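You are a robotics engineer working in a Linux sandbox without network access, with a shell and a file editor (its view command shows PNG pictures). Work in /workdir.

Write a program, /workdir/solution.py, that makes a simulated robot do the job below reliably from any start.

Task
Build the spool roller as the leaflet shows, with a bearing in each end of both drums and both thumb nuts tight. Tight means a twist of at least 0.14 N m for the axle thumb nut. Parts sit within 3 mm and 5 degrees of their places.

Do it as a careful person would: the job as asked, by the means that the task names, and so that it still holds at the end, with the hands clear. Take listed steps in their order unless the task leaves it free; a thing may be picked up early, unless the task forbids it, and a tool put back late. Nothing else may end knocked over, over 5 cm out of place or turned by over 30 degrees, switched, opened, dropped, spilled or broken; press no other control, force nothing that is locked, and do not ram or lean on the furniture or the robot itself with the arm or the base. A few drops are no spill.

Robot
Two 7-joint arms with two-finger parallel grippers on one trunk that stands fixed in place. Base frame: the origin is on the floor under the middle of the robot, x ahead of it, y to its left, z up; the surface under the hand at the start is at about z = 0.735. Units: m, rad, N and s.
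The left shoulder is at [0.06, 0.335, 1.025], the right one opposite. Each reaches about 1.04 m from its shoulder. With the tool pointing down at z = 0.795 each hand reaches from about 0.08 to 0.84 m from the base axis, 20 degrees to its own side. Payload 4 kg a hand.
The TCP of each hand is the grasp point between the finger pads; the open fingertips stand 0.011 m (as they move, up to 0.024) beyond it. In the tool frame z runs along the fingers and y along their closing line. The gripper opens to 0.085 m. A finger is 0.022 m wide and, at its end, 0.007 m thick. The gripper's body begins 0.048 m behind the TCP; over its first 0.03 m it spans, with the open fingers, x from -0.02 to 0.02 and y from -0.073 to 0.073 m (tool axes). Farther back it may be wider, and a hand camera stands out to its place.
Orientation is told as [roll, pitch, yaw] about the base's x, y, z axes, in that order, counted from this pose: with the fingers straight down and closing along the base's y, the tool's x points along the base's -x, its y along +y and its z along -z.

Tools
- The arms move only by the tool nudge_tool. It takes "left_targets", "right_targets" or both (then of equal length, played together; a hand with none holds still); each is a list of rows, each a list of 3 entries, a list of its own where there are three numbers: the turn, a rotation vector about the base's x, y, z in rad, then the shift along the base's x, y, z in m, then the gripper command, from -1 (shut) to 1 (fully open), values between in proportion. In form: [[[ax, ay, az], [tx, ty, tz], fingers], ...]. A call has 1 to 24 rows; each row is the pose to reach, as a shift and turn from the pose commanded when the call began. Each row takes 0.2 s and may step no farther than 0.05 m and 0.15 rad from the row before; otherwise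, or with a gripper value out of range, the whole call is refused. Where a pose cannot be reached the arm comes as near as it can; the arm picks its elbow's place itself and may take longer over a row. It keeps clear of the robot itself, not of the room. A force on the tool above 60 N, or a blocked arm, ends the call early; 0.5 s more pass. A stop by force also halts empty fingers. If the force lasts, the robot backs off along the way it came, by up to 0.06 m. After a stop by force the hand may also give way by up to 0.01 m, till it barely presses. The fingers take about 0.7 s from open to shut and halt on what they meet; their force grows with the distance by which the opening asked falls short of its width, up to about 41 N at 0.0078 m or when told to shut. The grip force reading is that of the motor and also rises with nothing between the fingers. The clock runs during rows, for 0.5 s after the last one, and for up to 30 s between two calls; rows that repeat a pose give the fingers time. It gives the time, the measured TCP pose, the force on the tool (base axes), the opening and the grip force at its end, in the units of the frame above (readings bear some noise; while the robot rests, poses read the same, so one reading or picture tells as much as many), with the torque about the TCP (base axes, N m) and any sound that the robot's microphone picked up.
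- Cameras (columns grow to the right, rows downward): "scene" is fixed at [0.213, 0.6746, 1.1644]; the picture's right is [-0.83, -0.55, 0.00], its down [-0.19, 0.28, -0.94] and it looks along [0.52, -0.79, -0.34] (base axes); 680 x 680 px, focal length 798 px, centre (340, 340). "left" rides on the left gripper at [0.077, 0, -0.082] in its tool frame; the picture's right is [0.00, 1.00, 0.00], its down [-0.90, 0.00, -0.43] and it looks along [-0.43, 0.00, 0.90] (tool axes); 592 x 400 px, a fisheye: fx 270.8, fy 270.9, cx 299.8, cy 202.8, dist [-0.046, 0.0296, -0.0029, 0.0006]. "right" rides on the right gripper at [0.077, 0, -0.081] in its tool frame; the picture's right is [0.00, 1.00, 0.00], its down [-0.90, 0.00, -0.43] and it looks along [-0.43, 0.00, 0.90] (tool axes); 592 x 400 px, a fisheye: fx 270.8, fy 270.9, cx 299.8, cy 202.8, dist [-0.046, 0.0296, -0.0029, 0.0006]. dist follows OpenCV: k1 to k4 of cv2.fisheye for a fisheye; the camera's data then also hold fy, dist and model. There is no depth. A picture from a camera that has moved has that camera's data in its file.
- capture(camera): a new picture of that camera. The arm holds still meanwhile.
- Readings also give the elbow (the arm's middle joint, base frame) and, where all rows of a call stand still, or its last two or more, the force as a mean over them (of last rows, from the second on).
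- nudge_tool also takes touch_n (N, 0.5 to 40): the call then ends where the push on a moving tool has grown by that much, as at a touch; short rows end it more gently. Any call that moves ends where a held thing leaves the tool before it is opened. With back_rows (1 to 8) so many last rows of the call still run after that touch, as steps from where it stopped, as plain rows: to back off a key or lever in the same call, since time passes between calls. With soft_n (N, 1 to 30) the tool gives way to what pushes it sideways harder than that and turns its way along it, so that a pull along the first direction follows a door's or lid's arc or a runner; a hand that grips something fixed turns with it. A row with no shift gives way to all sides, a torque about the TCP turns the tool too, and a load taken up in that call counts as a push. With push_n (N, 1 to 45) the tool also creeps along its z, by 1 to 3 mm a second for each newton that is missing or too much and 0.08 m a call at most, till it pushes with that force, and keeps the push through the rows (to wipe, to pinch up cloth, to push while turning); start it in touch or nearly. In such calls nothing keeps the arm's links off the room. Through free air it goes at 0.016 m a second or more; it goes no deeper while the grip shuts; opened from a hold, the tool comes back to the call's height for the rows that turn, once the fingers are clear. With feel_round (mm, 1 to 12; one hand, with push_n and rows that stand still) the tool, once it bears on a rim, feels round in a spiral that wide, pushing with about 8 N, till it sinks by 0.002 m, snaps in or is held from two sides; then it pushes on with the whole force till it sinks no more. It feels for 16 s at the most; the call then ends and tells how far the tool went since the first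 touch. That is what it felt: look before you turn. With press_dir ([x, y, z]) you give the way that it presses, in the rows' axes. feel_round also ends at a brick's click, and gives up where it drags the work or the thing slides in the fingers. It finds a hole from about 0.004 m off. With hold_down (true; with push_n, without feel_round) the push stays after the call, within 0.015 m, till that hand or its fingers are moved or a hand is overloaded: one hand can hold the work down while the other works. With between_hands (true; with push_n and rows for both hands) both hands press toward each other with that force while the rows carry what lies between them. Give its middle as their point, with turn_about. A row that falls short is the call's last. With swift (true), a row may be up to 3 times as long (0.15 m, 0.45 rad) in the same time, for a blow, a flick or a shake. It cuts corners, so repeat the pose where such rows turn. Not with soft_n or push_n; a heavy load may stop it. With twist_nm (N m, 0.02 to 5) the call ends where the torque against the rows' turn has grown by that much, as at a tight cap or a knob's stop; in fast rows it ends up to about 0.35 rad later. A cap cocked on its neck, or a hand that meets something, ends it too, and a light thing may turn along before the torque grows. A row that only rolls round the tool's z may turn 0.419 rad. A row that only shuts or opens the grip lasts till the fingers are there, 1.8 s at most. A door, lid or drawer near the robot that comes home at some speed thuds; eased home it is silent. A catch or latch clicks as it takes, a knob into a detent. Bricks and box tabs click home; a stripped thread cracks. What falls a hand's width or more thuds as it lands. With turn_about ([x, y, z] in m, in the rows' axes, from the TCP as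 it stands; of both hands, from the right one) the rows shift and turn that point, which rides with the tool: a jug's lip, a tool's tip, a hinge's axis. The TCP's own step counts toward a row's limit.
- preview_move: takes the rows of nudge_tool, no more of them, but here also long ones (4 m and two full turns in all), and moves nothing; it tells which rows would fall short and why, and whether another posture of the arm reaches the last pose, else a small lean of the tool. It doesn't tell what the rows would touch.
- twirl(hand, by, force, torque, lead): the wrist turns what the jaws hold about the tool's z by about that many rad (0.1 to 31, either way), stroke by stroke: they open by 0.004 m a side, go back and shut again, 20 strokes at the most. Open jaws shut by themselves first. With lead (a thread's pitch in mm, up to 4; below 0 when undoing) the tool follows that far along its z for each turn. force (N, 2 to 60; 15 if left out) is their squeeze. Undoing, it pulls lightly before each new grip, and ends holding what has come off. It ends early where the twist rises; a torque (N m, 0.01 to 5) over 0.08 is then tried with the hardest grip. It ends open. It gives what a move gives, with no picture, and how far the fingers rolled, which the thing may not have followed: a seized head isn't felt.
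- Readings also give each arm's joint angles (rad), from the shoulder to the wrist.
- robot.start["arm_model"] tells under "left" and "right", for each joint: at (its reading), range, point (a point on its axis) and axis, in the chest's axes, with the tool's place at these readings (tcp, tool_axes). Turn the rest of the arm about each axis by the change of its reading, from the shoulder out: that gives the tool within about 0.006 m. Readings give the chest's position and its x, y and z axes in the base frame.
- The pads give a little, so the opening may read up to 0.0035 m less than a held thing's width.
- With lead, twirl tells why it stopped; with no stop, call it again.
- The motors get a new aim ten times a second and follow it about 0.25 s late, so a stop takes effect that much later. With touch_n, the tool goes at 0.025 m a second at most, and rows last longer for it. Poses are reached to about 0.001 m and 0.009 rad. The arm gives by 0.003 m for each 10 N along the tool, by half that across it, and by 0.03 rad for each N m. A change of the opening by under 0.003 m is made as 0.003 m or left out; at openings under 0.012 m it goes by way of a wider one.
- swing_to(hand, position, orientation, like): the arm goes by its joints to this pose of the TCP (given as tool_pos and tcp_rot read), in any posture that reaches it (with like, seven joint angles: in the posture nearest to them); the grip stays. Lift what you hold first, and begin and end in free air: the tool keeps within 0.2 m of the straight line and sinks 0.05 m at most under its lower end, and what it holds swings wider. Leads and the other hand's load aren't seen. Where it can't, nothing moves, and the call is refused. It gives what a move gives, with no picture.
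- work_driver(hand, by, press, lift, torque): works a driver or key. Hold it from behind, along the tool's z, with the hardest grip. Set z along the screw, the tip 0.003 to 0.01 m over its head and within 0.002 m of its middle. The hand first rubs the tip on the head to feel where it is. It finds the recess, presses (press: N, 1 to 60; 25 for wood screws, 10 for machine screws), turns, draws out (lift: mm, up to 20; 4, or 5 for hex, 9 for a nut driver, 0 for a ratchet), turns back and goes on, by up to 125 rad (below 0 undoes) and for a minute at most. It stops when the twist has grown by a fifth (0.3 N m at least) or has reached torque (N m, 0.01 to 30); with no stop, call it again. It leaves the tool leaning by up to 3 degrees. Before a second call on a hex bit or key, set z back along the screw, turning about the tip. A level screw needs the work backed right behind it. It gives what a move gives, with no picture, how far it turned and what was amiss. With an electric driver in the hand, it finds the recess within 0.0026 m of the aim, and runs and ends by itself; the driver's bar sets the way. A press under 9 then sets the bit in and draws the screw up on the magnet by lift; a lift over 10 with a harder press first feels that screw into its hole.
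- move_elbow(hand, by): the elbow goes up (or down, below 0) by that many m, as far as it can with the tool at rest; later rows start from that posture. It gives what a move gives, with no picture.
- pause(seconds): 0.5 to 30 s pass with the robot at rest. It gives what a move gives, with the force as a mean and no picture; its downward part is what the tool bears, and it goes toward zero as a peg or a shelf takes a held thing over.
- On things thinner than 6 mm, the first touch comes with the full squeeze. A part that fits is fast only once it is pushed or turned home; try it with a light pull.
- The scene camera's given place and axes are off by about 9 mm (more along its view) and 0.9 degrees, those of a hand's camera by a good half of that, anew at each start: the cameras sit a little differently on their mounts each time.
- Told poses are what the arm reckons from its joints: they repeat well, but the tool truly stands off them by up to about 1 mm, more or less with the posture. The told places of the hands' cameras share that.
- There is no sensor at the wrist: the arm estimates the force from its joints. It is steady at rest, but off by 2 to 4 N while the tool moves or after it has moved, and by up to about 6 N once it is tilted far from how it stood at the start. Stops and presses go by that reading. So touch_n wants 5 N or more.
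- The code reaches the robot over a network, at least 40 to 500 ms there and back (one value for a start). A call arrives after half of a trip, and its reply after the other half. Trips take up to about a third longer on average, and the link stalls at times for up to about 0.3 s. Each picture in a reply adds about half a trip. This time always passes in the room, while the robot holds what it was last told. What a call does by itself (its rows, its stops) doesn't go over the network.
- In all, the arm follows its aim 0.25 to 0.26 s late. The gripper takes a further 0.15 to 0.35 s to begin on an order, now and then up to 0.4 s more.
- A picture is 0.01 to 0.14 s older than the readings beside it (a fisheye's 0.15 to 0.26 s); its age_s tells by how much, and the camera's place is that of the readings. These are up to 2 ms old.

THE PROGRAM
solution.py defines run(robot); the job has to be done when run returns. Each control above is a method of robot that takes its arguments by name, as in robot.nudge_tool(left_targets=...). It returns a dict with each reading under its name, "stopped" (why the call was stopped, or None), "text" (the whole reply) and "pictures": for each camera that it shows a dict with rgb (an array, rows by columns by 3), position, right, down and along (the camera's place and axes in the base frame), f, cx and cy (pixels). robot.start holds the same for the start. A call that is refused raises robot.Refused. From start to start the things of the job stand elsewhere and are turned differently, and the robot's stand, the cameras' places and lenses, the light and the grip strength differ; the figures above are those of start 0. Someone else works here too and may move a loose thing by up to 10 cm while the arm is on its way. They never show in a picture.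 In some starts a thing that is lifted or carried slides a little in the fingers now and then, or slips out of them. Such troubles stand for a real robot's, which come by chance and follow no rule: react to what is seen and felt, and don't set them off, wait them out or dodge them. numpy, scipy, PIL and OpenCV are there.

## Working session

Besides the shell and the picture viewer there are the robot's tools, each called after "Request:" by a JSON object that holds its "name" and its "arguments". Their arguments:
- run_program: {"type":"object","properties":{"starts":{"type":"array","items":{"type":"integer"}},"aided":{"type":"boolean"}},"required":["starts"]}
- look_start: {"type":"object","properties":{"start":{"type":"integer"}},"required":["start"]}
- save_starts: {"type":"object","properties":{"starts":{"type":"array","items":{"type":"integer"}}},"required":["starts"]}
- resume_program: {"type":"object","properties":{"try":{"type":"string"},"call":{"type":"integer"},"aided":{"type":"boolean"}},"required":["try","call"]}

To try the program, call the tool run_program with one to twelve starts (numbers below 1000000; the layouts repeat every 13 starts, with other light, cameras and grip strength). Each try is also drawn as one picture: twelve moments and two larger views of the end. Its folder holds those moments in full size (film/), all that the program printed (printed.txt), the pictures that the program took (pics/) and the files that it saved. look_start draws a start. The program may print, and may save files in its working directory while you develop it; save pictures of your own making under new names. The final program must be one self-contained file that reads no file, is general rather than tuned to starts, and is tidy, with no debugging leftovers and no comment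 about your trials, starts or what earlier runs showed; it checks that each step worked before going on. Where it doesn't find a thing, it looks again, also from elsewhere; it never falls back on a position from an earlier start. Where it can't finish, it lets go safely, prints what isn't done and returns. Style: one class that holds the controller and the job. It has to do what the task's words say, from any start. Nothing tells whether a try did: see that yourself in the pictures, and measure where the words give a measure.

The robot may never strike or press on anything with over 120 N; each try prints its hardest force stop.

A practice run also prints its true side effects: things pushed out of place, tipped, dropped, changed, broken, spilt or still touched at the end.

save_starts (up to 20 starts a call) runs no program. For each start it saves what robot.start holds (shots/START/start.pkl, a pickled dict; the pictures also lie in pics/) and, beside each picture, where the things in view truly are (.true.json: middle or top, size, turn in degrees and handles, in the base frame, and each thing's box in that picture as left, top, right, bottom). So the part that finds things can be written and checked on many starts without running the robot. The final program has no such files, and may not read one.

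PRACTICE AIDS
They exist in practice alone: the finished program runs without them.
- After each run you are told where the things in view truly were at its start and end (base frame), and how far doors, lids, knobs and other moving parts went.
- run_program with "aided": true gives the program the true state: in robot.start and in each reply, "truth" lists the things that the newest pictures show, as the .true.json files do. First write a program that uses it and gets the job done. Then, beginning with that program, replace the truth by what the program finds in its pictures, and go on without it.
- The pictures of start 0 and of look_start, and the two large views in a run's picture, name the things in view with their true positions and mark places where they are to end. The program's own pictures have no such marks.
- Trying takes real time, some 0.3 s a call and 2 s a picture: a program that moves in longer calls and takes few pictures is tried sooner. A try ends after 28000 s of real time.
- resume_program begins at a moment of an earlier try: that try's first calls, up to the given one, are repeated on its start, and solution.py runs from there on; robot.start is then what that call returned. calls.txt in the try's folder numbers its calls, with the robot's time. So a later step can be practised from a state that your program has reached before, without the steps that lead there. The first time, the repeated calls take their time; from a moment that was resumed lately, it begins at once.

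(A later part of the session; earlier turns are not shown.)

View /workdir/runs/049_start401/film.png

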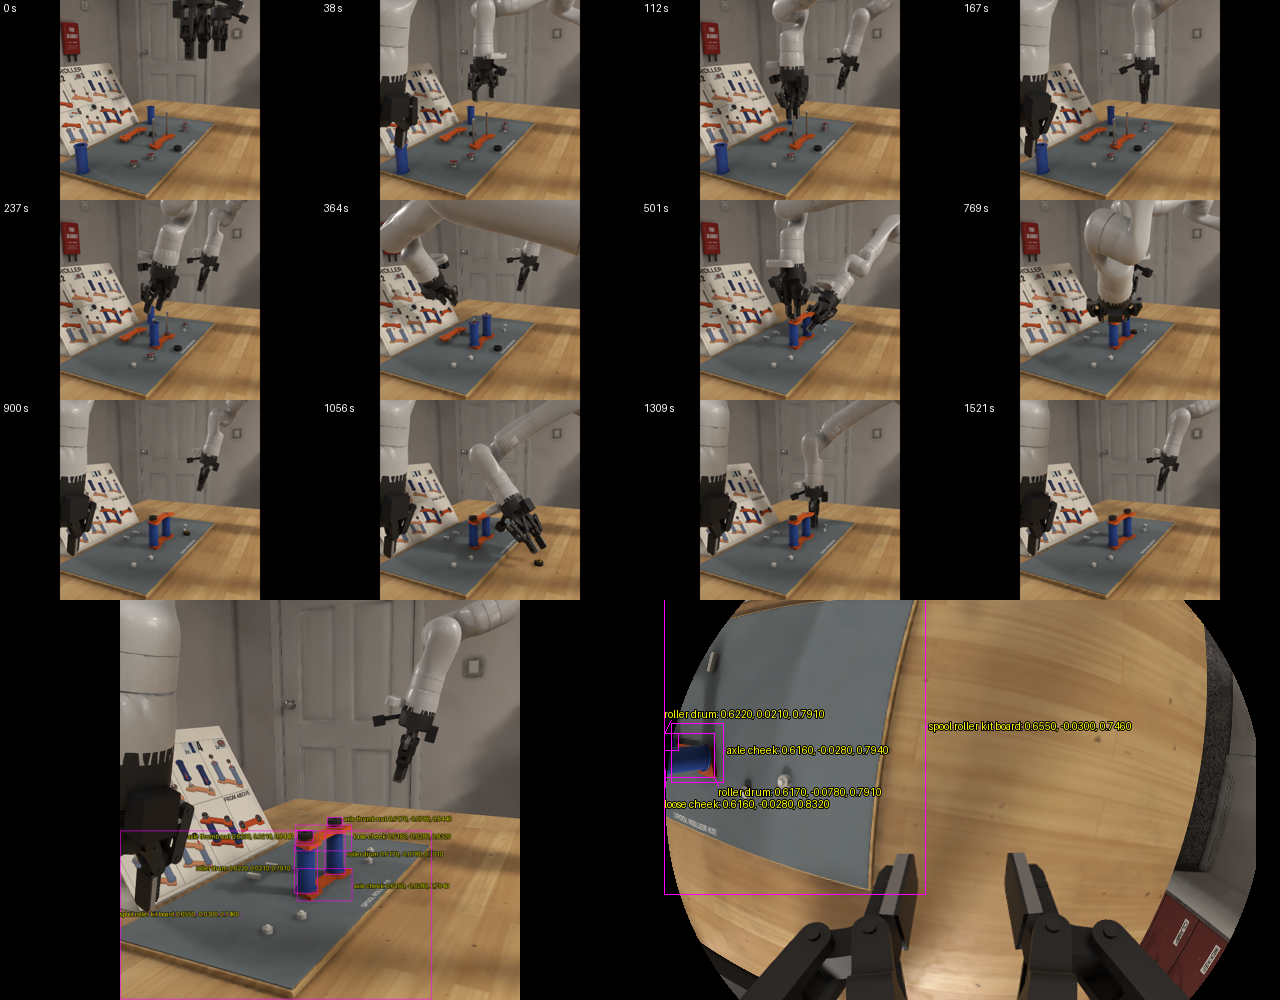

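```bash
cd /workdir && sed -n 1330,1860p solution.py
```

```text
            return 2 * askew + np.linalg.norm(twist_between(self.aim[hand], pose)[3:]) * (part is self.held[hand])

        balls, solids = hand_balls(hold[2] * MM), self.obstacles(part)
        beneath = np.vstack([solids[:2], solids[np.linalg.norm(solids[:, :2] - goals[0][:2, 3], axis=1) < 3 * MM]])
        on_axle = max(BOARD + (AXLE_TIP - 1.5) * MM - goals[0][2, 3] + part.height / 2, 0)
        for lift in np.arange(0, min(on_axle, 25 * MM) + 1e-6, 0.5 * MM):
            if gaps(hand, shifted(goals[0] @ grip, lift * UP), balls, beneath).min() > 1.1 * MM:
                poses = [shifted(goal @ grip, lift * UP) for goal in goals]
                return cheapest(hand, poses, np.vstack([balls, hand_balls((hold[2] + 12) * MM)]), solids, dislike,
                                [load_balls(part, grip)], reach=FULL_REACH if part is self.held[hand] else REACH)
        return np.inf, None

    def failures(self, pose):
        """What it costs to try a pose again that has not led to a grip."""
        return 4 * sum(near(pose, failed, 15 * MM, 0.3) for failed in self.failed)

    def plan_move(self, parts, goals, tilts, hands=HANDS, spare_hold=None):
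        """The best way to take one of the parts to one of the goal poses, or None."""
        best = SimpleNamespace(cost=np.inf)
        rolls = (0, 3, -3, 6, -6, 10, -10) if parts and parts[0].colour == ORANGE else (0,)
        for part, roll, (tilt, cost), flip in product(parts, rolls, tilts.items(), (1, -1)):
            hold = spare_hold or hold_of(part)
            poses = spun(part.pose[:3, 3]) if hold in ROUGH_HOLDS else same_poses(part)
            lean = tilt_of(poses[0]) if len(poses) > 1 else 0
            last_tilt = tilt + flip * (lean - tilt_of(goals[0]))
            if not -42 < last_tilt < 63 or (flip < 0 and len(poses) > 1 and lean == 0):
                continue
            rotation = turn([np.radians(roll), 0, 0]) @ pointing(90 - 90 * flip, tilt + flip * lean)
            rests = [(poses[0], support_under(self.board, poses[0][:3, 3], all_solids(self.things(part)))),
                     (goals[0], floor_under(self.board, goals[0][:3, 3]) - 4 * MM)]
            grip_cost, grip = design_grip(hold, rotation, rests)
            cost += grip_cost + ((last_tilt - tilt) / 90) ** 2 + (roll / 5) ** 2
            for hand in hands if cost < best.cost else ():
                balls = np.vstack([hand_balls(hold[2] * MM), hand_balls((hold[2] + 16) * MM)])
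                pick_cost, pick = cheapest(hand, [pose @ grip for pose in poses], balls, self.obstacles(part),
                                           lambda pose: self.failures(pose) + (4 * pose[2, 1]) ** 2,
                                           [load_balls(part, grip)])
                if cost + pick_cost < best.cost:
                    total = cost + pick_cost + self.plan_placing(hand, part, grip, goals, hold)[0]
                    if total < best.cost:
                        best = SimpleNamespace(cost=total, hand=hand, part=part, grip=grip, pick=pick, hold=hold,
                                               goals=goals)
        return best if np.isfinite(best.cost) else None

    def draw_out(self, hand):
        """Draws the held part aside if, lifted straight up, it would catch under the roller's top."""
        def room(shift, balls, solids):
            return min(gaps(hand, shifted(self.aim[hand], shift + lift * MM * UP), balls, solids).min()
                       for lift in range(20, 111, 10))

        part, roller, solids = self.held[hand], all_solids([self.base]), self.obstacles()[2:]
        if room(0, load_balls(part, part.grip), roller[roller[:, 7] != STEEL]) < 4 * MM:
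            shifts = np.vstack([circle(length * MM, 12)[0] for length in (12, 24, 36)])
            shift = max(shifts, key=lambda shift: min(room(shift, self.body(hand), solids), 8 * MM))
            self.feel(hand, shifted(self.aim[hand], shift + 10 * MM * UP), 8)

    def pick(self, move):
        hand, part, width = move.hand, move.part, move.hold[2] * MM
        part.pose, part.hold = move.pick @ np.linalg.inv(move.grip), move.hold
        part.leeway = leeway_of((8, 8, 0.05), (0.02, 0.02, 10 if part.colour == ORANGE else 0.02))
        if not is_level(part.pose):
            part.leeway = leeway_of((4, 4, 0.3), (2, 2, 3))
        rough = move.hold in ROUGH_HOLDS
        self.opening[hand] = width + 16 * MM
        self.failed.append(move.pick)
        self.travel(hand, raised(move.pick, self.body(hand)))
        for height in (35 * MM, 0):
            if not rough:
                self.measure(part, self.look(hand))
            pose = part.pose @ move.grip
            self.follow(hand, [shifted(pose, max(self.aim[hand][2, 3] - pose[2, 3], height) * UP)])
            self.approach(hand, shifted(pose, height * UP), part.kind)
        lay = part.pose
        self.forget(part)
        self.grasp(hand, width, part.kind, (21 if rough else 7.5) * MM)
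        self.held[hand], part.pose, part.grip = part, lay, np.linalg.inv(lay) @ self.tool(hand)
        self.failed.clear()
        self.draw_out(hand)
        self.rise(hand)

    def free_spots(self, part, lean, hands=HANDS):
        """Poses with that lean in which the part can rest in the open, and be taken again by one of the hands."""
        def easy(pose):
            return min(cheapest(hand, [pose @ FROM_TOP], hand_balls(0.04), solids)[0] for hand in HANDS) < 2

        spots = np.array(list(product(np.arange(0.46, 0.75, 0.02), np.arange(-0.3, 0.31, 0.02), [BOARD])))
        size, solids = np.linalg.norm(part.solids[:, :6], axis=1).max(), self.obstacles(part)
        floors = floor_under(self.board, spots[:, None] + circle(size + 15 * MM, 8)[0])
        room = distances(spots, np.vstack([solids[2:], self.bad_spots])).min(1) - size
        reaches = {hand: np.linalg.norm((spots - SHOULDER[hand])[:, :2], axis=1) for hand in HANDS}
        costs = np.maximum(*reaches.values()) + 5 * np.maximum(0.06 - room, 0)
        costs[(np.ptp(floors, axis=1) > 0) | (np.min([reaches[hand] for hand in hands], 0) > 0.68)] = np.inf
        spots[:, 2] = floors[:, 0] + (part.radius if lean == 90 else part.height / 2)
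        poses = [pose for spot in spots[np.argsort(costs)[:24:3]] for pose in spun(spot, lean)]
        return list(filter(easy, poses)) or poses if lean == 90 else poses

    def set_down(self, hand, goals):
        part = self.held[hand]
        _, pose = self.plan_placing(hand, part, part.grip, goals, part.hold)
        if pose is None:
            raise RuntimeError(f"there is no place to put the {part.kind} down")
        self.travel(hand, raised(pose, self.body(hand)))
        self.feel(hand, shifted(pose, -1 * MM * UP), 6)
        if self.tool(hand)[2, 3] > pose[2, 3] + max(15 * MM, part.height / 2):
            self.bad_spots = np.vstack([self.bad_spots, placed(part.solids, pose @ np.linalg.inv(part.grip))])
            raise RuntimeError(f"the {part.kind} met something as it was put down")
        self.release(hand)
        self.rise(hand)
        self.find_again(part, part.pose)

    def put_back(self):
        for hand, part in self.held.items():
            if part is not None:
                self.set_down(hand, self.free_spots(part, 90 * round(tilt_of(part.pose) / 90)))

    def plan_rearranging(self, parts, hands):
        """A move to where the hands take a part more easily, as far the right way up as one grip can turn it."""
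        kind = parts[0].kind
        ways = [(lean, None) for lean in {"nut": (0, 90, 180), "loose cheek": (0,)}.get(kind, (0, 180, 90))]
        for lean, hold in ways + [(0, hold) for hold in SPARE_HOLDS[kind]]:
            moves = [self.plan_move([part], self.free_spots(part, lean, hands), TURNING_TILTS, HANDS, hold)
                     for part in parts]
            if any(moves):
                return min(filter(None, moves), key=lambda move: move.cost)
        return None

    def shove(self, part, hands):
        """Pushes a part that no hand can take with the fingertips, best to where one can; False if none gets at it."""
        lay, others, choices = part.pose, self.obstacles(part)[1:], []
        for (start, shift, after), hand in product(pushes(part), HANDS):
            start[2] = floor_under(self.board, np.array([start, start + shift])).max() + 2 * MM
            passed = [placed(others, frame(-share * shift)) for share in (0.33, 0.67, 1)]
            solids, azimuths = np.vstack([self.obstacles()] + passed), heading(shift) + np.arange(90, 271, 15)
            poses = [pose for back in (8 * MM, 16 * MM)
                     for pose in fingertips_at(start - back * unit(shift), 0.008, azimuths)]
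            cost, pose = cheapest(hand, poses, hand_balls(0.008), solids,
                                  lambda pose: strain(hand, shifted(pose, shift)) + self.failures(pose))
            room = clearance(copy_of(part, pose=after), others[1:])
            if pose is not None:
                jams = room < -2 * MM and near(lay, after, 1)
                cost += 200 * np.hypot(*(after[:2, 3] - (0.55, 0))) - 100 * np.clip(room, 0, 0.04) + 30 * jams
                choices.append(SimpleNamespace(cost=cost, hand=hand, pose=pose, shift=shift, after=after))
        if not choices:
            return False
        choices.sort(key=lambda push: push.cost)
        for push in choices[:8] + choices[:1]:
            part.pose = push.after
            if self.plan_rearranging([part], hands):
                break
        part.pose, hand, self.opening[push.hand] = lay, push.hand, 0.008
        self.failed.append(push.pose)
        self.travel(hand, raised(push.pose, self.body(hand)))
        self.approach(hand, push.pose, part.kind)
        self.feel(hand, shifted(push.pose, push.shift), 8)
        self.follow(hand, [shifted(self.aim[hand], -0.2 * push.shift)])
        self.rise(hand)
        self.find_again(part, push.after)
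        return True

    def hand_for(self, end):
        return "left" if end * self.base.pose[1, 0] > 0 else "right"

    def hold_roller(self, end, avoided):
        """Holds the drum or bare axle at that end, clear of the solids, and draws it to its spot at the workplace."""
        hand, spot = self.hand_for(end), (end, 0, 35 * MM)
        middle, solids = apply(self.base.pose, spot), np.vstack([self.obstacles(), avoided])
        poses = [frame(middle, pointing(azimuth, tilt)) @ frame((0, 0, -12 * MM))
                 for azimuth, tilt in product(AZIMUTHS, (50, 58, 66))]
        balls = np.vstack([hand_balls(0.038), hand_balls(0.056)])
        _, pose = cheapest(hand, poses, balls, solids, straight=True)
        if pose is None:
            raise RuntimeError("no hand can hold the roller")
        self.opening[hand] = 0.056
        self.travel(hand, raised(pose, balls, -pose[:3, 2]))
        grip = np.linalg.inv(self.base.pose) @ pose
        self.measure(self.base, self.look(hand))
        pose = self.base.pose @ grip
        self.follow(hand, [raised(pose, balls, -pose[:3, 2])])
        self.steadying = hand
        self.approach(hand, pose, "roller")
        self.grasp(hand, -2 * distances(middle[None], solids).min(), "roller")
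        drift = apply(self.base.pose, spot) - apply(self.workplace, spot)
        self.follow(hand, [shifted(pose, -drift)])
        self.base.pose = shifted(self.base.pose, -drift)

    def let_go_of_roller(self):
        hand = self.steadying
        self.set_fingers(hand, 0.056)
        self.rise(hand, -self.aim[hand][:3, 2])
        self.steadying = None

    def plan_sliding(self, part, hands):
        """A free shift of the roller on the board, not away from the robot, after which the part can be taken."""
        def moved(shift):
            return copy_of(roller, pose=shifted(roller.pose, shift))

        roller, others = copy_of(self.base), self.obstacles(self.base, part)[2:]
        shifts = [shift for length in (45 * MM, 30 * MM) for shift in circle(length, 14)[0] if shift[0] < 1 * MM
                  and min(clearance(moved(share * shift), others) for share in (0.5, 1)) > 3 * MM
                  and floor_under(self.board, apply(moved(shift).pose, roller.edges[:, :3])).min() == BOARD]
        for shift in sorted(shifts, key=lambda shift: -clearance(part, all_solids([moved(shift)])))[:4]:
            self.base.pose = moved(shift).pose
            move, self.base.pose = self.plan_rearranging([part], hands), roller.pose
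            if move:
                return shift
        raise RuntimeError(f"no hand can reach the {part.kind}")

    def slide_roller(self, part, hands):
        """Slides the roller, one end after the other, away from a part that lies too close to it to be taken."""
        shift = self.plan_sliding(part, hands)
        self.workplace = shifted(self.base.pose, shift)
        for end in (-AXLE_X * MM, AXLE_X * MM):
            stood, arm = self.base.pose, end * self.base.pose[:3, 0]
            pull = apply(self.workplace, (end, 0, 0)) - stood[:3, 3] - arm
            self.hold_roller(end, placed(self.obstacles(self.base)[2:], frame(-pull)))
            self.let_go_of_roller()
            self.find_again(self.base, dragged(stood, arm, pull))
        self.forget(part)

    def rearrange(self, parts, hands):
        move = self.plan_rearranging(parts, hands)
        if move:
            self.pick(move)
            self.set_down(move.hand, move.goals)
        elif not self.shove(parts[0], hands):
            self.slide_roller(parts[0], hands)
            raise RuntimeError(f"the roller had to make room for the {parts[0].kind}")

    def lies_ready(self, part):
        return (is_level(part.pose) and (part.kind != "nut" or part.pose[2, 2] > 0)
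                and abs(rest_gap(part, self.board, all_solids(self.things(part)))) < 3 * MM)

    def fetch(self, seat, goals, tilts, hands=HANDS):
        """Takes a part for the seat, first any that is in the way, in a grip that can bring it to a goal."""
        for hand in hands:
            if self.held[hand] is not None:
                return hand
        self.put_back()
        parts = [part for part in self.loose_parts() if part.kind == seat.kind]
        parts = [part for part in parts if clearance(part, all_solids([self.base])) < 20 * MM] or parts
        if not parts:
            raise RuntimeError(f"no {seat.kind} is to be seen")
        for _ in range(6):
            move = self.plan_move(list(filter(self.lies_ready, parts)), goals, tilts, hands)
            if move:
                self.pick(move)
                return move.hand
            self.rearrange(parts, hands)
        raise RuntimeError(f"no grip brings a {seat.kind} to its place")

    # ------------------------------------------------------------ fitting parts

    def seat_poses(self, seat, azimuths=AZIMUTHS, lift=0.0):
        pose = self.base.pose @ frame(seat.place + lift * UP)
        return [pose] if seat.kind == "loose cheek" else spun(pose[:3, 3], 0, azimuths)

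    def fitting_pose(self, hand, goals):
        part = self.held[hand]
        _, pose = self.plan_placing(hand, part, part.grip, goals, part.hold)
        if pose is None:
            raise RuntimeError(f"the {part.kind} can't be brought to its place in this grip")
        return pose

    def sight(self, hand, above):
        """A look from beside the pose, from where the hand and its load hide least of the roller."""
        def hiddenness(pose):
            view = SimpleNamespace(picture=self.cameras[hand], pose=pose @ self.mount[hand])
            mine = np.vstack([hand_solids(self.width(hand)), placed(part.solids, np.linalg.inv(part.grip))])
            return 10 * (1 - unhidden(view, outline, np.vstack([placed(mine, pose), other])).mean())

        part, other = self.held[hand], self.hand_in_place(OTHER[hand])
        outline = apply(self.base.pose, self.base.edges[::5, :3])
        poses = [above] + [shifted(above, offset) for offset in circle(45 * MM, 8)[0]]
        _, pose = cheapest(hand, poses, self.body(hand), np.vstack([self.obstacles(), other]), hiddenness)
        self.travel(hand, above if pose is None else pose)
        return self.look(hand)

    def line_up(self, hand, goals):
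        """Measures the held part and the roller in one picture; gives the pose at which to let the part go."""
        view = self.sight(hand, raised(self.fitting_pose(hand, goals()), self.body(hand)))
        self.measure(self.base, view)
        self.measure_held(hand, view)
        return self.fitting_pose(hand, goals())

    def lower_onto_axle(self, hand, seat, goals):
        """Just above the axle's tip, the arm's lag is made up for; a part that lands on the tip is tried again."""
        part = self.held[hand]
        for offset in [np.zeros(3), np.zeros(3), *circle(1.2 * MM, 3)[0]]:
            pose = shifted(self.line_up(hand, goals), offset)
            self.travel(hand, raised(pose, self.body(hand)))
            tip = apply(self.base.pose, AXLE_TIP * MM * UP)[2] + part.height / 2
            released = (pose @ np.linalg.inv(part.grip))[2, 3]
            poised = shifted(pose, (tip + 4 * MM - released) * UP)
            if self.feel(hand, poised, 6):
                lag = twist_between(self.tool(hand), poised) * (1, 1, 0, 1, 1, 1)
                last = shifted(pose, -3 * MM * UP * (released < goals()[0][2, 3] + 0.2 * MM))
                if not self.follow(hand, [nudged(poised, lag), nudged(last, lag)], touch_n=6):
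                    self.feel(hand, nudged(last, lag), 6)
            if part.pose[2, 3] < released + max(1.5 * MM, 0.4 * (tip - released)):
                seat.part = part
                return
            if part.pose[2, 3] > tip + 1 * MM:
                part.grip = np.linalg.inv(shifted(part.pose, (tip - part.pose[2, 3]) * UP)) @ self.tool(hand)
            self.rise(hand)
        raise RuntimeError(f"the {part.kind} doesn't go onto its axle")

    def is_home(self, seat, pose):
        return tilt_of(pose) < 90 and pose[2, 3] < self.base.pose[2, 3] + seat.place[2] + 2.2 * MM

    def check_seat(self, seat):
        """True if the seat's part is home; if it isn't on its axle at all, it counts as lost."""
        seat.part.pose = self.base.pose @ frame(seat.place)
        pose = self.search_axle(seat, seat.part)
        if pose is None:
            self.forget(seat.part)
            seat.part = None
            raise RuntimeError(f"the {seat.kind} isn't on its axle")
        seat.part.pose = pose
        return self.is_home(seat, pose)

    def join(self, seat):
        self.base.solids = np.vstack([self.base.solids, placed(seat.part.solids, frame(seat.place))])
        self.base.edges = np.vstack([self.base.edges, placed_edges(seat.part.edges, frame(seat.place))])
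        self.parts = [part for part in self.parts if part is not seat.part]
        seat.done = True

    def press_home(self, seat):
        """Presses a part that has stuck on its axle down with the fingertips."""
        part, solids = seat.part, self.obstacles(seat.part)
        opening = 0.022 if part.kind == "drum" else 0.013
        top = part.pose[:3, 3] + (part.height / 2 + 2 * MM) * UP
        choices = [(*cheapest(hand, fingertips_at(top, opening), hand_balls(opening), solids), hand) for hand in HANDS]
        _, pose, hand = min(choices, key=lambda choice: choice[0])
        if pose is None:
            raise RuntimeError(f"no hand can press the {part.kind} home")
        self.opening[hand] = opening
        self.travel(hand, raised(pose, self.body(hand)))
        depth = part.pose[2, 3] - self.seat_poses(seat)[0][2, 3] + 8 * MM
        self.feel(hand, shifted(pose, -depth * UP), 12)
        self.rise(hand)

    def fit_plain_part(self, seat):
        if seat.part is None:
            hand = self.fetch(seat, self.seat_poses(seat), FITTING_TILTS[seat.kind])
            self.lower_onto_axle(hand, seat, lambda: self.seat_poses(seat))
            self.release(hand)
            self.rise(hand)
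        for may_press in (True, True, False):
            if self.check_seat(seat):
                return
            if may_press:
                self.press_home(seat)
        seat.part = None
        raise RuntimeError(f"the {seat.kind} sticks on its axle and has to be fitted anew")

    # ------------------------------------------------------------ the thumb nuts

    def plan_stroke(self, seat):
        """The hand, its tilt and grip, and the azimuths, clockwise, through which it can turn the nut."""
        home = self.seat_poses(seat)[0]
        hand = self.hand_for(seat.place[0])
        balls, solids, strokes = hand_balls(0.036), self.obstacles(seat.part), []
        facing = heading(home[:3, 3] - SHOULDER[hand])
        for tilt in (0, 12, 20, 28):
            _, grip = design_grip(HOLDS["nut"], pointing(0, tilt), [(home, home[2, 3] - 7.5 * MM)])
            load = [load_balls(MODELS["nut"], grip)]
            azimuths = [facing + swing for swing in range(150, -151, -STROKE_STEP)]
            usable = {azimuth: np.isfinite(cheapest(hand, [pose @ grip], balls, solids, load=load)[0])
                      for azimuth, pose in zip(azimuths, self.seat_poses(seat, azimuths))}
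            arcs = [list(arc) for good, arc in groupby(azimuths, usable.get) if good]
            strokes += [SimpleNamespace(hand=hand, tilt=tilt, grip=grip, azimuths=arc) for arc in arcs if len(arc) > 5]
        if not strokes:
            raise RuntimeError("no hand can turn the nut where the roller stands")
        return max(strokes, key=lambda stroke: 10 * len(stroke.azimuths) - stroke.tilt)

    def steady(self, seat, stroke):
        """Holds the drum on the other axle, clear of the hand that turns."""
        swept = [placed(hand_solids(0.036), pose @ stroke.grip) for pose in self.seat_poses(seat, stroke.azimuths[::3])]
        self.hold_roller(-seat.place[0], np.vstack(swept))

    def twists(self, hand, unloaded):
        """The twist on the nut, as the turning hand feels it and as the steadying hand does."""
        holder = OTHER[hand]
        push = np.subtract(self.reading[holder + "_force"], unloaded[holder + "_force"])
        lever = self.tool(holder)[:3, 3] - self.tool(hand)[:3, 3]
        return self.reading[hand + "_torque"][2] - unloaded[hand + "_torque"][2], -np.cross(lever, push)[2]

    def turn_nut(self, hand, nut, grip, azimuths):
        """Turns the nut in the fingers through the azimuths, following its thread; False if it resists."""
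        unloaded, home = self.reading, self.base.pose[2, 3] + STEPS[-1][3] * MM
        for first in range(1, len(azimuths), 4):
            poses = []
            for azimuth in azimuths[first:first + 4]:
                nut.pose[2, 3] = max(nut.pose[2, 3] - PITCH * STROKE_STEP / 360, home)
                poses += spun(nut.pose[:3, 3], 0, [azimuth])
            arrived = self.follow(hand, [pose @ grip for pose in poses], twist_nm=0.6)
            push = np.subtract(self.reading[hand + "_force"], unloaded[hand + "_force"])
            if not arrived or self.twists(hand, unloaded)[1] > 0.12 or np.hypot(*push[:2]) > 6:
                return False
        return True

    def regrip_nut(self, seat, stroke, azimuth):
        """Takes the nut anew at that azimuth, and keeps this end of the roller from drifting."""
        hand, nut = stroke.hand, seat.part
        if self.opening[hand] == 0:
            self.set_fingers(hand, 0.036)
        start = azimuth_of(hand, self.aim[hand])
        azimuths = np.linspace(start, azimuth, 2 + int(abs(azimuth - start) / (7.5 if stroke.tilt else 22)))
        poses = [pose @ stroke.grip for pose in spun(nut.pose[:3, 3], 0, azimuths)]
        self.follow(hand, poses[:1])
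        if not self.follow(hand, poses[1:], turning=0.14 if stroke.tilt else 0.4):
            raise RuntimeError(f"the {hand} hand can't turn back round the nut")
        self.grasp(hand, HOLDS["nut"][2] * MM, "nut")
        drift = (nut.pose[:3, 3] - apply(self.workplace, seat.place)) * (1, 1, 0)
        nut.pose = shifted(nut.pose, -drift)
        self.follow(hand, [shifted(poses[-1], -drift)])

    def tighten(self, seat, stroke):
        """Turns the nut a little, the fingers closing across the roller, which bears that best; gives the twist."""
        start = max(stroke.azimuths[:-4], key=lambda a: abs(leaning(a - 18, 0)[:, 0] @ self.base.pose[:3, 0]))
        self.regrip_nut(seat, stroke, start)
        unloaded, felt = self.reading, []
        for pose in spun(seat.part.pose[:3, 3], 0, start - np.arange(3, 37, 3)):
            self.follow(stroke.hand, [pose @ stroke.grip])
            felt.append(np.mean(self.twists(stroke.hand, unloaded)))
        return sorted(felt)[-3]

    def start_nut(self, seat, stroke):
        """Sets a nut on the axle's tip and gives it its first turn."""
        def on_tip():
            return self.seat_poses(seat, stroke.azimuths[:3], (AXLE_TIP + 7) * MM - seat.place[2])

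        for part in self.loose_parts():
            self.find_again(part, part.pose)
        hand = self.fetch(seat, on_tip(), {stroke.tilt: 0}, [stroke.hand])
        self.steady(seat, stroke)
        self.lower_onto_axle(hand, seat, on_tip)
        self.held[hand], seat.part.pose = None, on_tip()[0]
        start = azimuth_of(hand, self.aim[hand])
        self.turn_nut(hand, seat.part, seat.part.grip, [azimuth for azimuth in stroke.azimuths if azimuth < start + 5])

    def return_to_nut(self, seat, stroke):
        """Brings the fingers round the nut on the axle; one that is upside down is gripped to be taken off."""
        hand, nut = stroke.hand, seat.part
        self.steady(seat, stroke)
        self.opening[hand] = 0.036
        nut.pose[:2, 3] = apply(self.base.pose, seat.place)[:2]
        pose = spun(nut.pose[:3, 3], 0, stroke.azimuths[:1])[0] @ stroke.grip
        self.travel(hand, raised(pose, self.body(hand)))
        self.approach(hand, pose, "nut")
        if tilt_of(nut.pose) > 90:
            self.grasp(hand, HOLDS["nut"][2] * MM, "nut")
            nut.hold, nut.grip = HOLDS["nut"], np.linalg.inv(nut.pose) @ self.tool(hand)
            self.held[hand], seat.part = nut, None
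            raise RuntimeError("the nut is upside down on its axle")

    def fit_nut(self, seat):
        stroke = self.plan_stroke(seat)
        if seat.part is None:
            self.start_nut(seat, stroke)
        elif not (self.check_seat(seat) and seat.tight):
            self.return_to_nut(seat, stroke)
        else:
            return
        hand, nut, free, seat.tight = stroke.hand, seat.part, True, False
        for _ in range(4 + 250 // len(stroke.azimuths)):
            self.set_fingers(hand, 0.036)
            if seat.tight:
                break
            self.measure(self.base, self.look(hand))
            nut.pose[:2, 3] = apply(self.base.pose, seat.place)[:2]
            if free:
                self.regrip_nut(seat, stroke, stroke.azimuths[0])
                free = self.turn_nut(hand, nut, stroke.grip, stroke.azimuths)
            else:
                twist, free = self.tighten(seat, stroke), True
                seat.tight = twist > 0.6 * TIGHT and (twist + self.tighten(seat, stroke)) / 2 > TIGHT
        self.make_safe()
        if not (self.check_seat(seat) and seat.tight):
            raise RuntimeError("the nut isn't tight yet")

    # ------------------------------------------------------------ the job

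    def make_safe(self):
        """Lets go of the roller and leaves both hands above the parts."""
        for hand in sorted(HANDS, key=lambda hand: hand == self.steadying):
            if hand == self.steadying:
                self.let_go_of_roller()
                continue
            if self.held[hand] is None and self.opening[hand] == 0:
                self.release(hand)
            self.rise(hand)

    def complete(self, seat):
        troubles = []
        while len(troubles) < 24 and max(map(troubles.count, troubles), default=0) < 7:
            try:
                self.make_safe()
                if self.base.pose is not None:
                    self.put_back()
                self.take_stock(seat, afresh=len(troubles) % 3 == 2)
                (self.fit_nut if seat.kind == "nut" else self.fit_plain_part)(seat)
                self.join(seat)
                return print(f"{seat.name}: in place")
            except (RuntimeError, self.robot.Refused) as trouble:
                print(f"{seat.name}: {trouble}")
                troubles.append(str(trouble))
        raise RuntimeError(f"gave up on the {seat.name}")

    def build(self):
        try:
            self.survey()
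            for seat in self.seats:
                self.complete(seat)
        except (RuntimeError, self.robot.Refused) as trouble:
            print(trouble)
        for _ in range(3):
            try:
                self.make_safe()
                self.put_back()
                for hand in HANDS:
                    self.park(hand)
                break
            except (RuntimeError, self.robot.Refused) as trouble:
                print(trouble)
        missing = [seat.name for seat in self.seats if not seat.done]
        print("Not done: " + ", ".join(missing) if missing else "The spool roller is built.")


def run(robot):
    RollerBuilder(robot).build()
```

Request:
{"name": "run_program", "arguments": {"starts": [412,413,414,415,416,417,418,419,420,421,422,423]}}

```text
start 412: the program ran to its end; ended at 1178 s after 607 calls; force stops 0; side effects: none; picture: runs/050_start412/film.png
truly, at the start (base frame, m): drum bearing middle [0.635, 0.155, 0.756], turned -90.0 degrees; roller drum middle [0.779, 0.176, 0.783], turned 75.0 degrees; drum bearing middle [0.655, 0.215, 0.756], turned -90.0 degrees; drum bearing middle [0.635, -0.115, 0.756], turned -90.0 degrees; roller drum middle [0.75, -0.224, 0.783], turned -111.0 degrees; drum bearing middle [0.655, -0.175, 0.756], turned -90.0 degrees; loose cheek middle [0.786, 0.02, 0.758], turned -90.0 degrees; axle thumb nut middle [0.528, 0.144, 0.742], turned -133.0 degrees; axle thumb nut middle [0.594, -0.079, 0.753], turned -159.0 degrees; axle cheek middle [0.666, 0.02, 0.794], turned -90.0 degrees
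truly, at the end (base frame, m): roller drum middle [0.67, 0.068, 0.791], turned 74.0 degrees; roller drum middle [0.67, -0.031, 0.791], turned -111.0 degrees; loose cheek middle [0.666, 0.019, 0.832], turned -90.0 degrees; axle thumb nut middle [0.67, -0.032, 0.844], turned 140.0 degrees; axle thumb nut middle [0.67, 0.068, 0.844], turned -16.0 degrees; axle cheek middle [0.666, 0.018, 0.794], turned -90.0 degrees; spool roller kit board middle [0.705, 0.02, 0.746], turned -90.0 degrees
lower bearing 1: in place
lower bearing 2: in place
drum 1: in place
drum 2: in place
upper bearing 1: in place
upper bearing 2: in place
loose cheek: in place
thumb nut 1: the nut is no longer where it was
thumb nut 1: in place
thumb nut 2: in place
The spool roller is built.

start 413: the program ran to its end; ended at 1025 s after 620 calls; force stops 0; side effects: none; picture: runs/050_start413/film.png
truly, at the start (base frame, m): drum bearing middle [0.635, 0.155, 0.756], turned -90.0 degrees; roller drum middle [0.723, 0.305, 0.783], turned -168.0 degrees; drum bearing middle [0.655, 0.215, 0.756], turned -90.0 degrees; drum bearing middle [0.635, -0.115, 0.756], turned -90.0 degrees; roller drum middle [0.682, -0.231, 0.783], turned -74.0 degrees; drum bearing middle [0.655, -0.175, 0.756], turned -90.0 degrees; loose cheek middle [0.786, 0.02, 0.758], turned -90.0 degrees; axle thumb nut middle [0.736, 0.125, 0.753], turned 102.0 degrees; axle thumb nut middle [0.584, -0.108, 0.753], turned 162.0 degrees; axle cheek middle [0.666, 0.02, 0.794], turned -90.0 degrees; spool roller kit board middle [0.705, 0.02, 0.746], turned -90.0 degrees
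truly, at the end (base frame, m): roller drum middle [0.67, 0.071, 0.791], turned -171.0 degrees; roller drum middle [0.668, -0.029, 0.791], turned -73.0 degrees; loose cheek middle [0.666, 0.021, 0.832], turned -91.0 degrees; axle thumb nut middle [0.668, -0.03, 0.844], turned -146.0 degrees; axle thumb nut middle [0.671, 0.07, 0.844], turned -48.0 degrees; axle cheek middle [0.665, 0.02, 0.794], turned -91.0 degrees; spool roller kit board middle [0.705, 0.02, 0.746], turned -90.0 degrees
lower bearing 1: in place
lower bearing 2: in place
drum 1: in place
drum 2: in place
upper bearing 1: in place
upper bearing 2: in place
loose cheek: the loose cheek doesn't go onto its axle
loose cheek: in place
thumb nut 1: in place
thumb nut 2: in place
The spool roller is built.

start 414: the program ran to its end; ended at 852 s after 516 calls; force stops 0; side effects: none; picture: runs/050_start414/film.png
truly, at the start (base frame, m): drum bearing middle [0.585, 0.105, 0.756], turned -90.0 degrees; roller drum middle [0.712, 0.248, 0.783], turned -8.0 degrees; drum bearing middle [0.605, 0.165, 0.756], turned -90.0 degrees; drum bearing middle [0.585, -0.165, 0.756], turned -90.0 degrees; roller drum middle [0.753, -0.202, 0.783], turned -67.0 degrees; drum bearing middle [0.605, -0.225, 0.756], turned -90.0 degrees; loose cheek middle [0.736, -0.03, 0.758], turned -90.0 degrees; axle thumb nut middle [0.537, 0.017, 0.753], turned -125.0 degrees; axle thumb nut middle [0.673, -0.066, 0.753], turned -27.0 degrees; axle cheek middle [0.616, -0.03, 0.794], turned -90.0 degrees; spool roller kit board middle [0.655, -0.03, 0.746], turned -90.0 degrees
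truly, at the end (base frame, m): roller drum middle [0.62, 0.02, 0.791], turned -9.0 degrees; roller drum middle [0.619, -0.08, 0.791], turned -68.0 degrees; loose cheek middle [0.616, -0.03, 0.832], turned -91.0 degrees; axle thumb nut middle [0.621, 0.02, 0.844], turned 5.0 degrees; axle thumb nut middle [0.619, -0.08, 0.844], turned 111.0 degrees; axle cheek middle [0.616, -0.03, 0.794], turned -91.0 degrees; spool roller kit board middle [0.655, -0.03, 0.746], turned -90.0 degrees
lower bearing 1: in place
lower bearing 2: in place
drum 1: in place
drum 2: in place
upper bearing 1: in place
upper bearing 2: in place
loose cheek: in place
thumb nut 1: in place
thumb nut 2: in place
The spool roller is built.

start 415: the program ran to its end; ended at 948 s after 545 calls; force stops 0; side effects: none; picture: runs/050_start415/film.png
truly, at the start (base frame, m): drum bearing middle [0.635, 0.155, 0.756], turned -90.0 degrees; roller drum middle [0.814, 0.18, 0.783], turned 11.0 degrees; drum bearing middle [0.655, 0.215, 0.756], turned -90.0 degrees; drum bearing middle [0.635, -0.115, 0.756], turned -90.0 degrees; roller drum middle [0.602, -0.26, 0.783], turned -59.0 degrees; drum bearing middle [0.655, -0.175, 0.756], turned -90.0 degrees; loose cheek middle [0.786, 0.02, 0.758], turned -90.0 degrees; axle thumb nut middle [0.575, 0.184, 0.753], turned -144.0 degrees; axle thumb nut middle [0.596, -0.049, 0.753], turned -39.0 degrees; axle cheek middle [0.666, 0.02, 0.794], turned -90.0 degrees; spool roller kit board middle [0.705, 0.02, 0.746], turned -90.0 degrees
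truly, at the end (base frame, m): roller drum middle [0.67, 0.069, 0.791], turned 9.0 degrees; roller drum middle [0.669, -0.03, 0.791], turned -60.0 degrees; loose cheek middle [0.665, 0.02, 0.832], turned -91.0 degrees; axle thumb nut middle [0.67, 0.07, 0.844], turned -26.0 degrees; axle thumb nut middle [0.669, -0.03, 0.844], turned 85.0 degrees; axle cheek middle [0.665, 0.02, 0.794], turned -91.0 degrees; spool roller kit board middle [0.705, 0.02, 0.746], turned -90.0 degrees
lower bearing 1: in place
lower bearing 2: in place
drum 1: in place
drum 2: in place
upper bearing 1: in place
upper bearing 2: in place
loose cheek: in place
thumb nut 1: in place
thumb nut 2: in place
The spool roller is built.

start 416: the program ran to its end; ended at 1032 s after 563 calls; force stops 0; side effects: none; picture: runs/050_start416/film.png
truly, at the start (base frame, m): drum bearing middle [0.635, 0.155, 0.756], turned -90.0 degrees; roller drum middle [0.652, 0.312, 0.783], turned 20.0 degrees; drum bearing middle [0.655, 0.215, 0.756], turned -90.0 degrees; drum bearing middle [0.635, -0.115, 0.756], turned -90.0 degrees; roller drum middle [0.782, -0.252, 0.783], turned 103.0 degrees; drum bearing middle [0.655, -0.175, 0.756], turned -90.0 degrees; loose cheek middle [0.786, 0.02, 0.758], turned -90.0 degrees; axle thumb nut middle [0.593, 0.132, 0.753], turned 152.0 degrees; axle thumb nut middle [0.546, -0.079, 0.747], turned -108.0 degrees; axle cheek middle [0.666, 0.02, 0.794], turned -90.0 degrees
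truly, at the end (base frame, m): roller drum middle [0.67, 0.07, 0.791], turned 19.0 degrees; roller drum middle [0.669, -0.03, 0.791], turned 101.0 degrees; loose cheek middle [0.666, 0.02, 0.832], turned -91.0 degrees; axle thumb nut middle [0.671, 0.07, 0.844], turned -88.0 degrees; axle thumb nut middle [0.669, -0.03, 0.844], turned 9.0 degrees; axle cheek middle [0.666, 0.02, 0.794], turned -91.0 degrees; spool roller kit board middle [0.705, 0.02, 0.746], turned -90.0 degrees
lower bearing 1: in place
lower bearing 2: in place
drum 1: in place
drum 2: in place
upper bearing 1: in place
upper bearing 2: in place
loose cheek: in place
thumb nut 1: in place
thumb nut 2: in place
The spool roller is built.

start 417: the program ran to its end; ended at 1103 s after 642 calls; force stops 0; side effects: none; picture: runs/050_start417/film.png
truly, at the start (base frame, m): drum bearing middle [0.635, 0.155, 0.756], turned -90.0 degrees; roller drum middle [0.713, 0.207, 0.783], turned -113.0 degrees; drum bearing middle [0.655, 0.215, 0.756], turned -90.0 degrees; drum bearing middle [0.635, -0.115, 0.756], turned -90.0 degrees; roller drum middle [0.706, -0.254, 0.783], turned -140.0 degrees; drum bearing middle [0.655, -0.175, 0.756], turned -90.0 degrees; loose cheek middle [0.786, 0.02, 0.758], turned -90.0 degrees; axle thumb nut middle [0.546, 0.097, 0.746], turned 113.0 degrees; axle thumb nut middle [0.591, -0.098, 0.753], turned -4.0 degrees; axle cheek middle [0.666, 0.02, 0.794], turned -90.0 degrees; spool roller kit board middle [0.705, 0.02, 0.746], turned -90.0 degrees
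truly, at the end (base frame, m): roller drum middle [0.669, 0.07, 0.791], turned -116.0 degrees; roller drum middle [0.669, -0.03, 0.791], turned -141.0 degrees; loose cheek middle [0.665, 0.02, 0.832], turned -90.0 degrees; axle thumb nut middle [0.669, -0.03, 0.844], turned -126.0 degrees; axle thumb nut middle [0.669, 0.07, 0.844], turned 139.0 degrees; axle cheek middle [0.665, 0.02, 0.794], turned -90.0 degrees; spool roller kit board middle [0.705, 0.02, 0.746], turned -90.0 degrees
lower bearing 1: in place
lower bearing 2: in place
drum 1: in place
drum 2: in place
upper bearing 1: in place
upper bearing 2: in place
loose cheek: in place
thumb nut 1: the nut is no longer where it was
thumb nut 1: row 1 steps farther than a row can; nothing moved
thumb nut 1: in place
thumb nut 2: in place
The spool roller is built.

start 418: the program ran to its end; ended at 1045 s after 547 calls; force stops 0; side effects: none; picture: runs/050_start418/film.png
truly, at the start (base frame, m): drum bearing middle [0.635, 0.155, 0.756], turned -90.0 degrees; roller drum middle [0.702, 0.287, 0.783], turned -9.0 degrees; drum bearing middle [0.655, 0.215, 0.756], turned -90.0 degrees; drum bearing middle [0.635, -0.115, 0.756], turned -90.0 degrees; roller drum middle [0.648, -0.244, 0.783], turned 167.0 degrees; drum bearing middle [0.655, -0.175, 0.756], turned -90.0 degrees; loose cheek middle [0.786, 0.02, 0.758], turned -90.0 degrees; axle thumb nut middle [0.674, 0.161, 0.753], turned 25.0 degrees; axle thumb nut middle [0.547, -0.037, 0.746], turned 120.0 degrees; axle cheek middle [0.666, 0.02, 0.794], turned -90.0 degrees; spool roller kit board middle [0.705, 0.02, 0.746], turned -90.0 degrees
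truly, at the end (base frame, m): roller drum middle [0.669, 0.07, 0.791], turned -9.0 degrees; roller drum middle [0.669, -0.03, 0.791], turned 169.0 degrees; loose cheek middle [0.665, 0.02, 0.832], turned -91.0 degrees; axle thumb nut middle [0.669, 0.07, 0.844], turned 162.0 degrees; axle thumb nut middle [0.669, -0.03, 0.844], turned -98.0 degrees; axle cheek middle [0.665, 0.02, 0.794], turned -90.0 degrees; spool roller kit board middle [0.705, 0.02, 0.746], turned -90.0 degrees
lower bearing 1: in place
lower bearing 2: in place
drum 1: in place
drum 2: in place
upper bearing 1: in place
upper bearing 2: in place
loose cheek: in place
thumb nut 1: in place
thumb nut 2: in place
The spool roller is built.

start 419: the program ran to its end; ended at 976 s after 568 calls; force stops 0; side effects: none; picture: runs/050_start419/film.png
truly, at the start (base frame, m): drum bearing middle [0.635, 0.155, 0.756], turned -90.0 degrees; roller drum middle [0.696, 0.287, 0.783], turned 135.0 degrees; drum bearing middle [0.655, 0.215, 0.756], turned -90.0 degrees; drum bearing middle [0.635, -0.115, 0.756], turned -90.0 degrees; roller drum middle [0.776, -0.23, 0.783], turned 25.0 degrees; drum bearing middle [0.655, -0.175, 0.756], turned -90.0 degrees; loose cheek middle [0.786, 0.02, 0.758], turned -90.0 degrees; axle thumb nut middle [0.547, 0.131, 0.746], turned -82.0 degrees; axle thumb nut middle [0.578, -0.107, 0.753], turned 141.0 degrees; axle cheek middle [0.666, 0.02, 0.794], turned -90.0 degrees; spool roller kit board middle [0.705, 0.02, 0.746], turned -90.0 degrees
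truly, at the end (base frame, m): roller drum middle [0.67, 0.07, 0.791], turned 133.0 degrees; roller drum middle [0.667, -0.029, 0.791], turned 25.0 degrees; loose cheek middle [0.664, 0.021, 0.832], turned -92.0 degrees; axle thumb nut middle [0.667, -0.029, 0.844], turned 33.0 degrees; axle thumb nut middle [0.67, 0.071, 0.844], turned -69.0 degrees; axle cheek middle [0.664, 0.021, 0.794], turned -92.0 degrees; spool roller kit board middle [0.705, 0.02, 0.746], turned -90.0 degrees
lower bearing 1: in place
lower bearing 2: in place
drum 1: in place
drum 2: in place
upper bearing 1: in place
upper bearing 2: in place
loose cheek: in place
thumb nut 1: in place
thumb nut 2: in place
The spool roller is built.

start 420: the program ran to its end; ended at 1071 s after 664 calls; force stops 0; side effects: none; picture: runs/050_start420/film.png
truly, at the start (base frame, m): drum bearing middle [0.765, -0.205, 0.756], turned 90.0 degrees; roller drum middle [0.59, -0.293, 0.783], turned -139.0 degrees; drum bearing middle [0.745, -0.265, 0.756], turned 90.0 degrees; drum bearing middle [0.765, 0.065, 0.756], turned 90.0 degrees; roller drum middle [0.62, 0.125, 0.783], turned -31.0 degrees; drum bearing middle [0.745, 0.125, 0.756], turned 90.0 degrees; loose cheek middle [0.614, -0.07, 0.758], turned 90.0 degrees; axle thumb nut middle [0.842, -0.205, 0.753], turned -102.0 degrees; axle thumb nut middle [0.69, 0.052, 0.753], turned 90.0 degrees; leaflet middle [0.44, -0.07, 0.868], turned 90.0 degrees; spool roller kit board middle [0.695, -0.07, 0.746], turned 90.0 degrees; axle cheek middle [0.734, -0.07, 0.794], turned 90.0 degrees
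truly, at the end (base frame, m): roller drum middle [0.73, -0.12, 0.791], turned -140.0 degrees; roller drum middle [0.73, -0.02, 0.791], turned -30.0 degrees; loose cheek middle [0.734, -0.07, 0.832], turned 90.0 degrees; axle thumb nut middle [0.73, -0.02, 0.844], turned -44.0 degrees; axle thumb nut middle [0.73, -0.12, 0.844], turned -153.0 degrees; leaflet middle [0.44, -0.07, 0.868], turned 90.0 degrees; spool roller kit board middle [0.695, -0.07, 0.746], turned 90.0 degrees; axle cheek middle [0.734, -0.07, 0.794], turned 90.0 degrees
lower bearing 1: in place
lower bearing 2: in place
drum 1: in place
drum 2: in place
upper bearing 1: in place
upper bearing 2: in place
loose cheek: in place
thumb nut 1: in place
thumb nut 2: in place
The spool roller is built.

start 421: the program ran to its end; ended at 904 s after 510 calls; force stops 0; side effects: none; picture: runs/050_start421/film.png
truly, at the start (base frame, m): drum bearing middle [0.635, 0.155, 0.756], turned -90.0 degrees; roller drum middle [0.577, 0.248, 0.783], turned -91.0 degrees; drum bearing middle [0.655, 0.215, 0.756], turned -90.0 degrees; drum bearing middle [0.635, -0.115, 0.756], turned -90.0 degrees; roller drum middle [0.773, -0.237, 0.783], turned 52.0 degrees; drum bearing middle [0.655, -0.175, 0.756], turned -90.0 degrees; loose cheek middle [0.786, 0.02, 0.758], turned -90.0 degrees; axle thumb nut middle [0.582, 0.114, 0.753], turned -73.0 degrees; axle thumb nut middle [0.562, -0.103, 0.753], turned -90.0 degrees; axle cheek middle [0.666, 0.02, 0.794], turned -90.0 degrees; spool roller kit board middle [0.705, 0.02, 0.746], turned -90.0 degrees
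truly, at the end (base frame, m): roller drum middle [0.668, -0.03, 0.791], turned -120.0 degrees; roller drum middle [0.67, 0.07, 0.791], turned 66.0 degrees; loose cheek middle [0.665, 0.02, 0.832], turned -91.0 degrees; axle thumb nut middle [0.67, 0.07, 0.844], turned 62.0 degrees; axle thumb nut middle [0.668, -0.03, 0.844], turned 35.0 degrees; axle cheek middle [0.665, 0.02, 0.794], turned -91.0 degrees; spool roller kit board middle [0.705, 0.02, 0.746], turned -90.0 degrees
lower bearing 1: in place
lower bearing 2: in place
drum 1: in place
drum 2: in place
upper bearing 1: in place
upper bearing 2: in place
loose cheek: in place
thumb nut 1: in place
thumb nut 2: in place
The spool roller is built.

start 422: the program ran to its end; ended at 1287 s after 667 calls; force stops 0; side effects: none; picture: runs/050_start422/film.png
truly, at the start (base frame, m): drum bearing middle [0.635, 0.155, 0.756], turned -90.0 degrees; roller drum middle [0.801, 0.174, 0.783], turned 90.0 degrees; drum bearing middle [0.655, 0.215, 0.756], turned -90.0 degrees; drum bearing middle [0.635, -0.115, 0.756], turned -90.0 degrees; roller drum middle [0.65, -0.239, 0.783], turned 69.0 degrees; drum bearing middle [0.655, -0.175, 0.756], turned -90.0 degrees; loose cheek middle [0.786, 0.02, 0.758], turned -90.0 degrees; axle thumb nut middle [0.578, 0.142, 0.753], turned -110.0 degrees; axle thumb nut middle [0.524, -0.05, 0.742], turned -164.0 degrees; axle cheek middle [0.666, 0.02, 0.794], turned -90.0 degrees; spool roller kit board middle [0.705, 0.02, 0.746], turned -90.0 degrees
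truly, at the end (base frame, m): roller drum middle [0.67, 0.069, 0.791], turned 89.0 degrees; roller drum middle [0.667, -0.03, 0.791], turned 68.0 degrees; loose cheek middle [0.664, 0.02, 0.832], turned -92.0 degrees; axle thumb nut middle [0.67, 0.069, 0.844], turned 8.0 degrees; axle thumb nut middle [0.667, -0.031, 0.844], turned -101.0 degrees; axle cheek middle [0.664, 0.02, 0.794], turned -91.0 degrees; spool roller kit board middle [0.705, 0.02, 0.746], turned -90.0 degrees
lower bearing 1: in place
lower bearing 2: in place
drum 1: in place
drum 2: in place
upper bearing 1: in place
upper bearing 2: in place
loose cheek: the loose cheek slipped out of the left hand
loose cheek: in place
thumb nut 1: in place
thumb nut 2: in place
The spool roller is built.

start 423: the program ran to its end; ended at 1017 s after 572 calls; force stops 0; side effects: none; picture: runs/050_start423/film.png
truly, at the start (base frame, m): drum bearing middle [0.635, 0.155, 0.756], turned -90.0 degrees; roller drum middle [0.785, 0.256, 0.783], turned 130.0 degrees; drum bearing middle [0.655, 0.215, 0.756], turned -90.0 degrees; drum bearing middle [0.635, -0.115, 0.756], turned -90.0 degrees; roller drum middle [0.652, -0.247, 0.783], turned -118.0 degrees; drum bearing middle [0.655, -0.175, 0.756], turned -90.0 degrees; loose cheek middle [0.786, 0.02, 0.758], turned -90.0 degrees; axle thumb nut middle [0.687, 0.134, 0.753], turned -78.0 degrees; axle thumb nut middle [0.541, -0.069, 0.747], turned 100.0 degrees; axle cheek middle [0.666, 0.02, 0.794], turned -90.0 degrees; spool roller kit board middle [0.705, 0.02, 0.746], turned -90.0 degrees
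truly, at the end (base frame, m): roller drum middle [0.67, 0.069, 0.791], turned 130.0 degrees; roller drum middle [0.67, -0.03, 0.791], turned -119.0 degrees; loose cheek middle [0.666, 0.02, 0.832], turned -90.0 degrees; axle thumb nut middle [0.67, 0.069, 0.844], turned -2.0 degrees; axle thumb nut middle [0.67, -0.031, 0.844], turned -130.0 degrees; axle cheek middle [0.666, 0.019, 0.794], turned -90.0 degrees; spool roller kit board middle [0.705, 0.02, 0.746], turned -90.0 degrees
lower bearing 1: in place
lower bearing 2: in place
drum 1: in place
drum 2: in place
upper bearing 1: in place
upper bearing 2: in place
loose cheek: in place
thumb nut 1: in place
thumb nut 2: in place
The spool roller is built.
```

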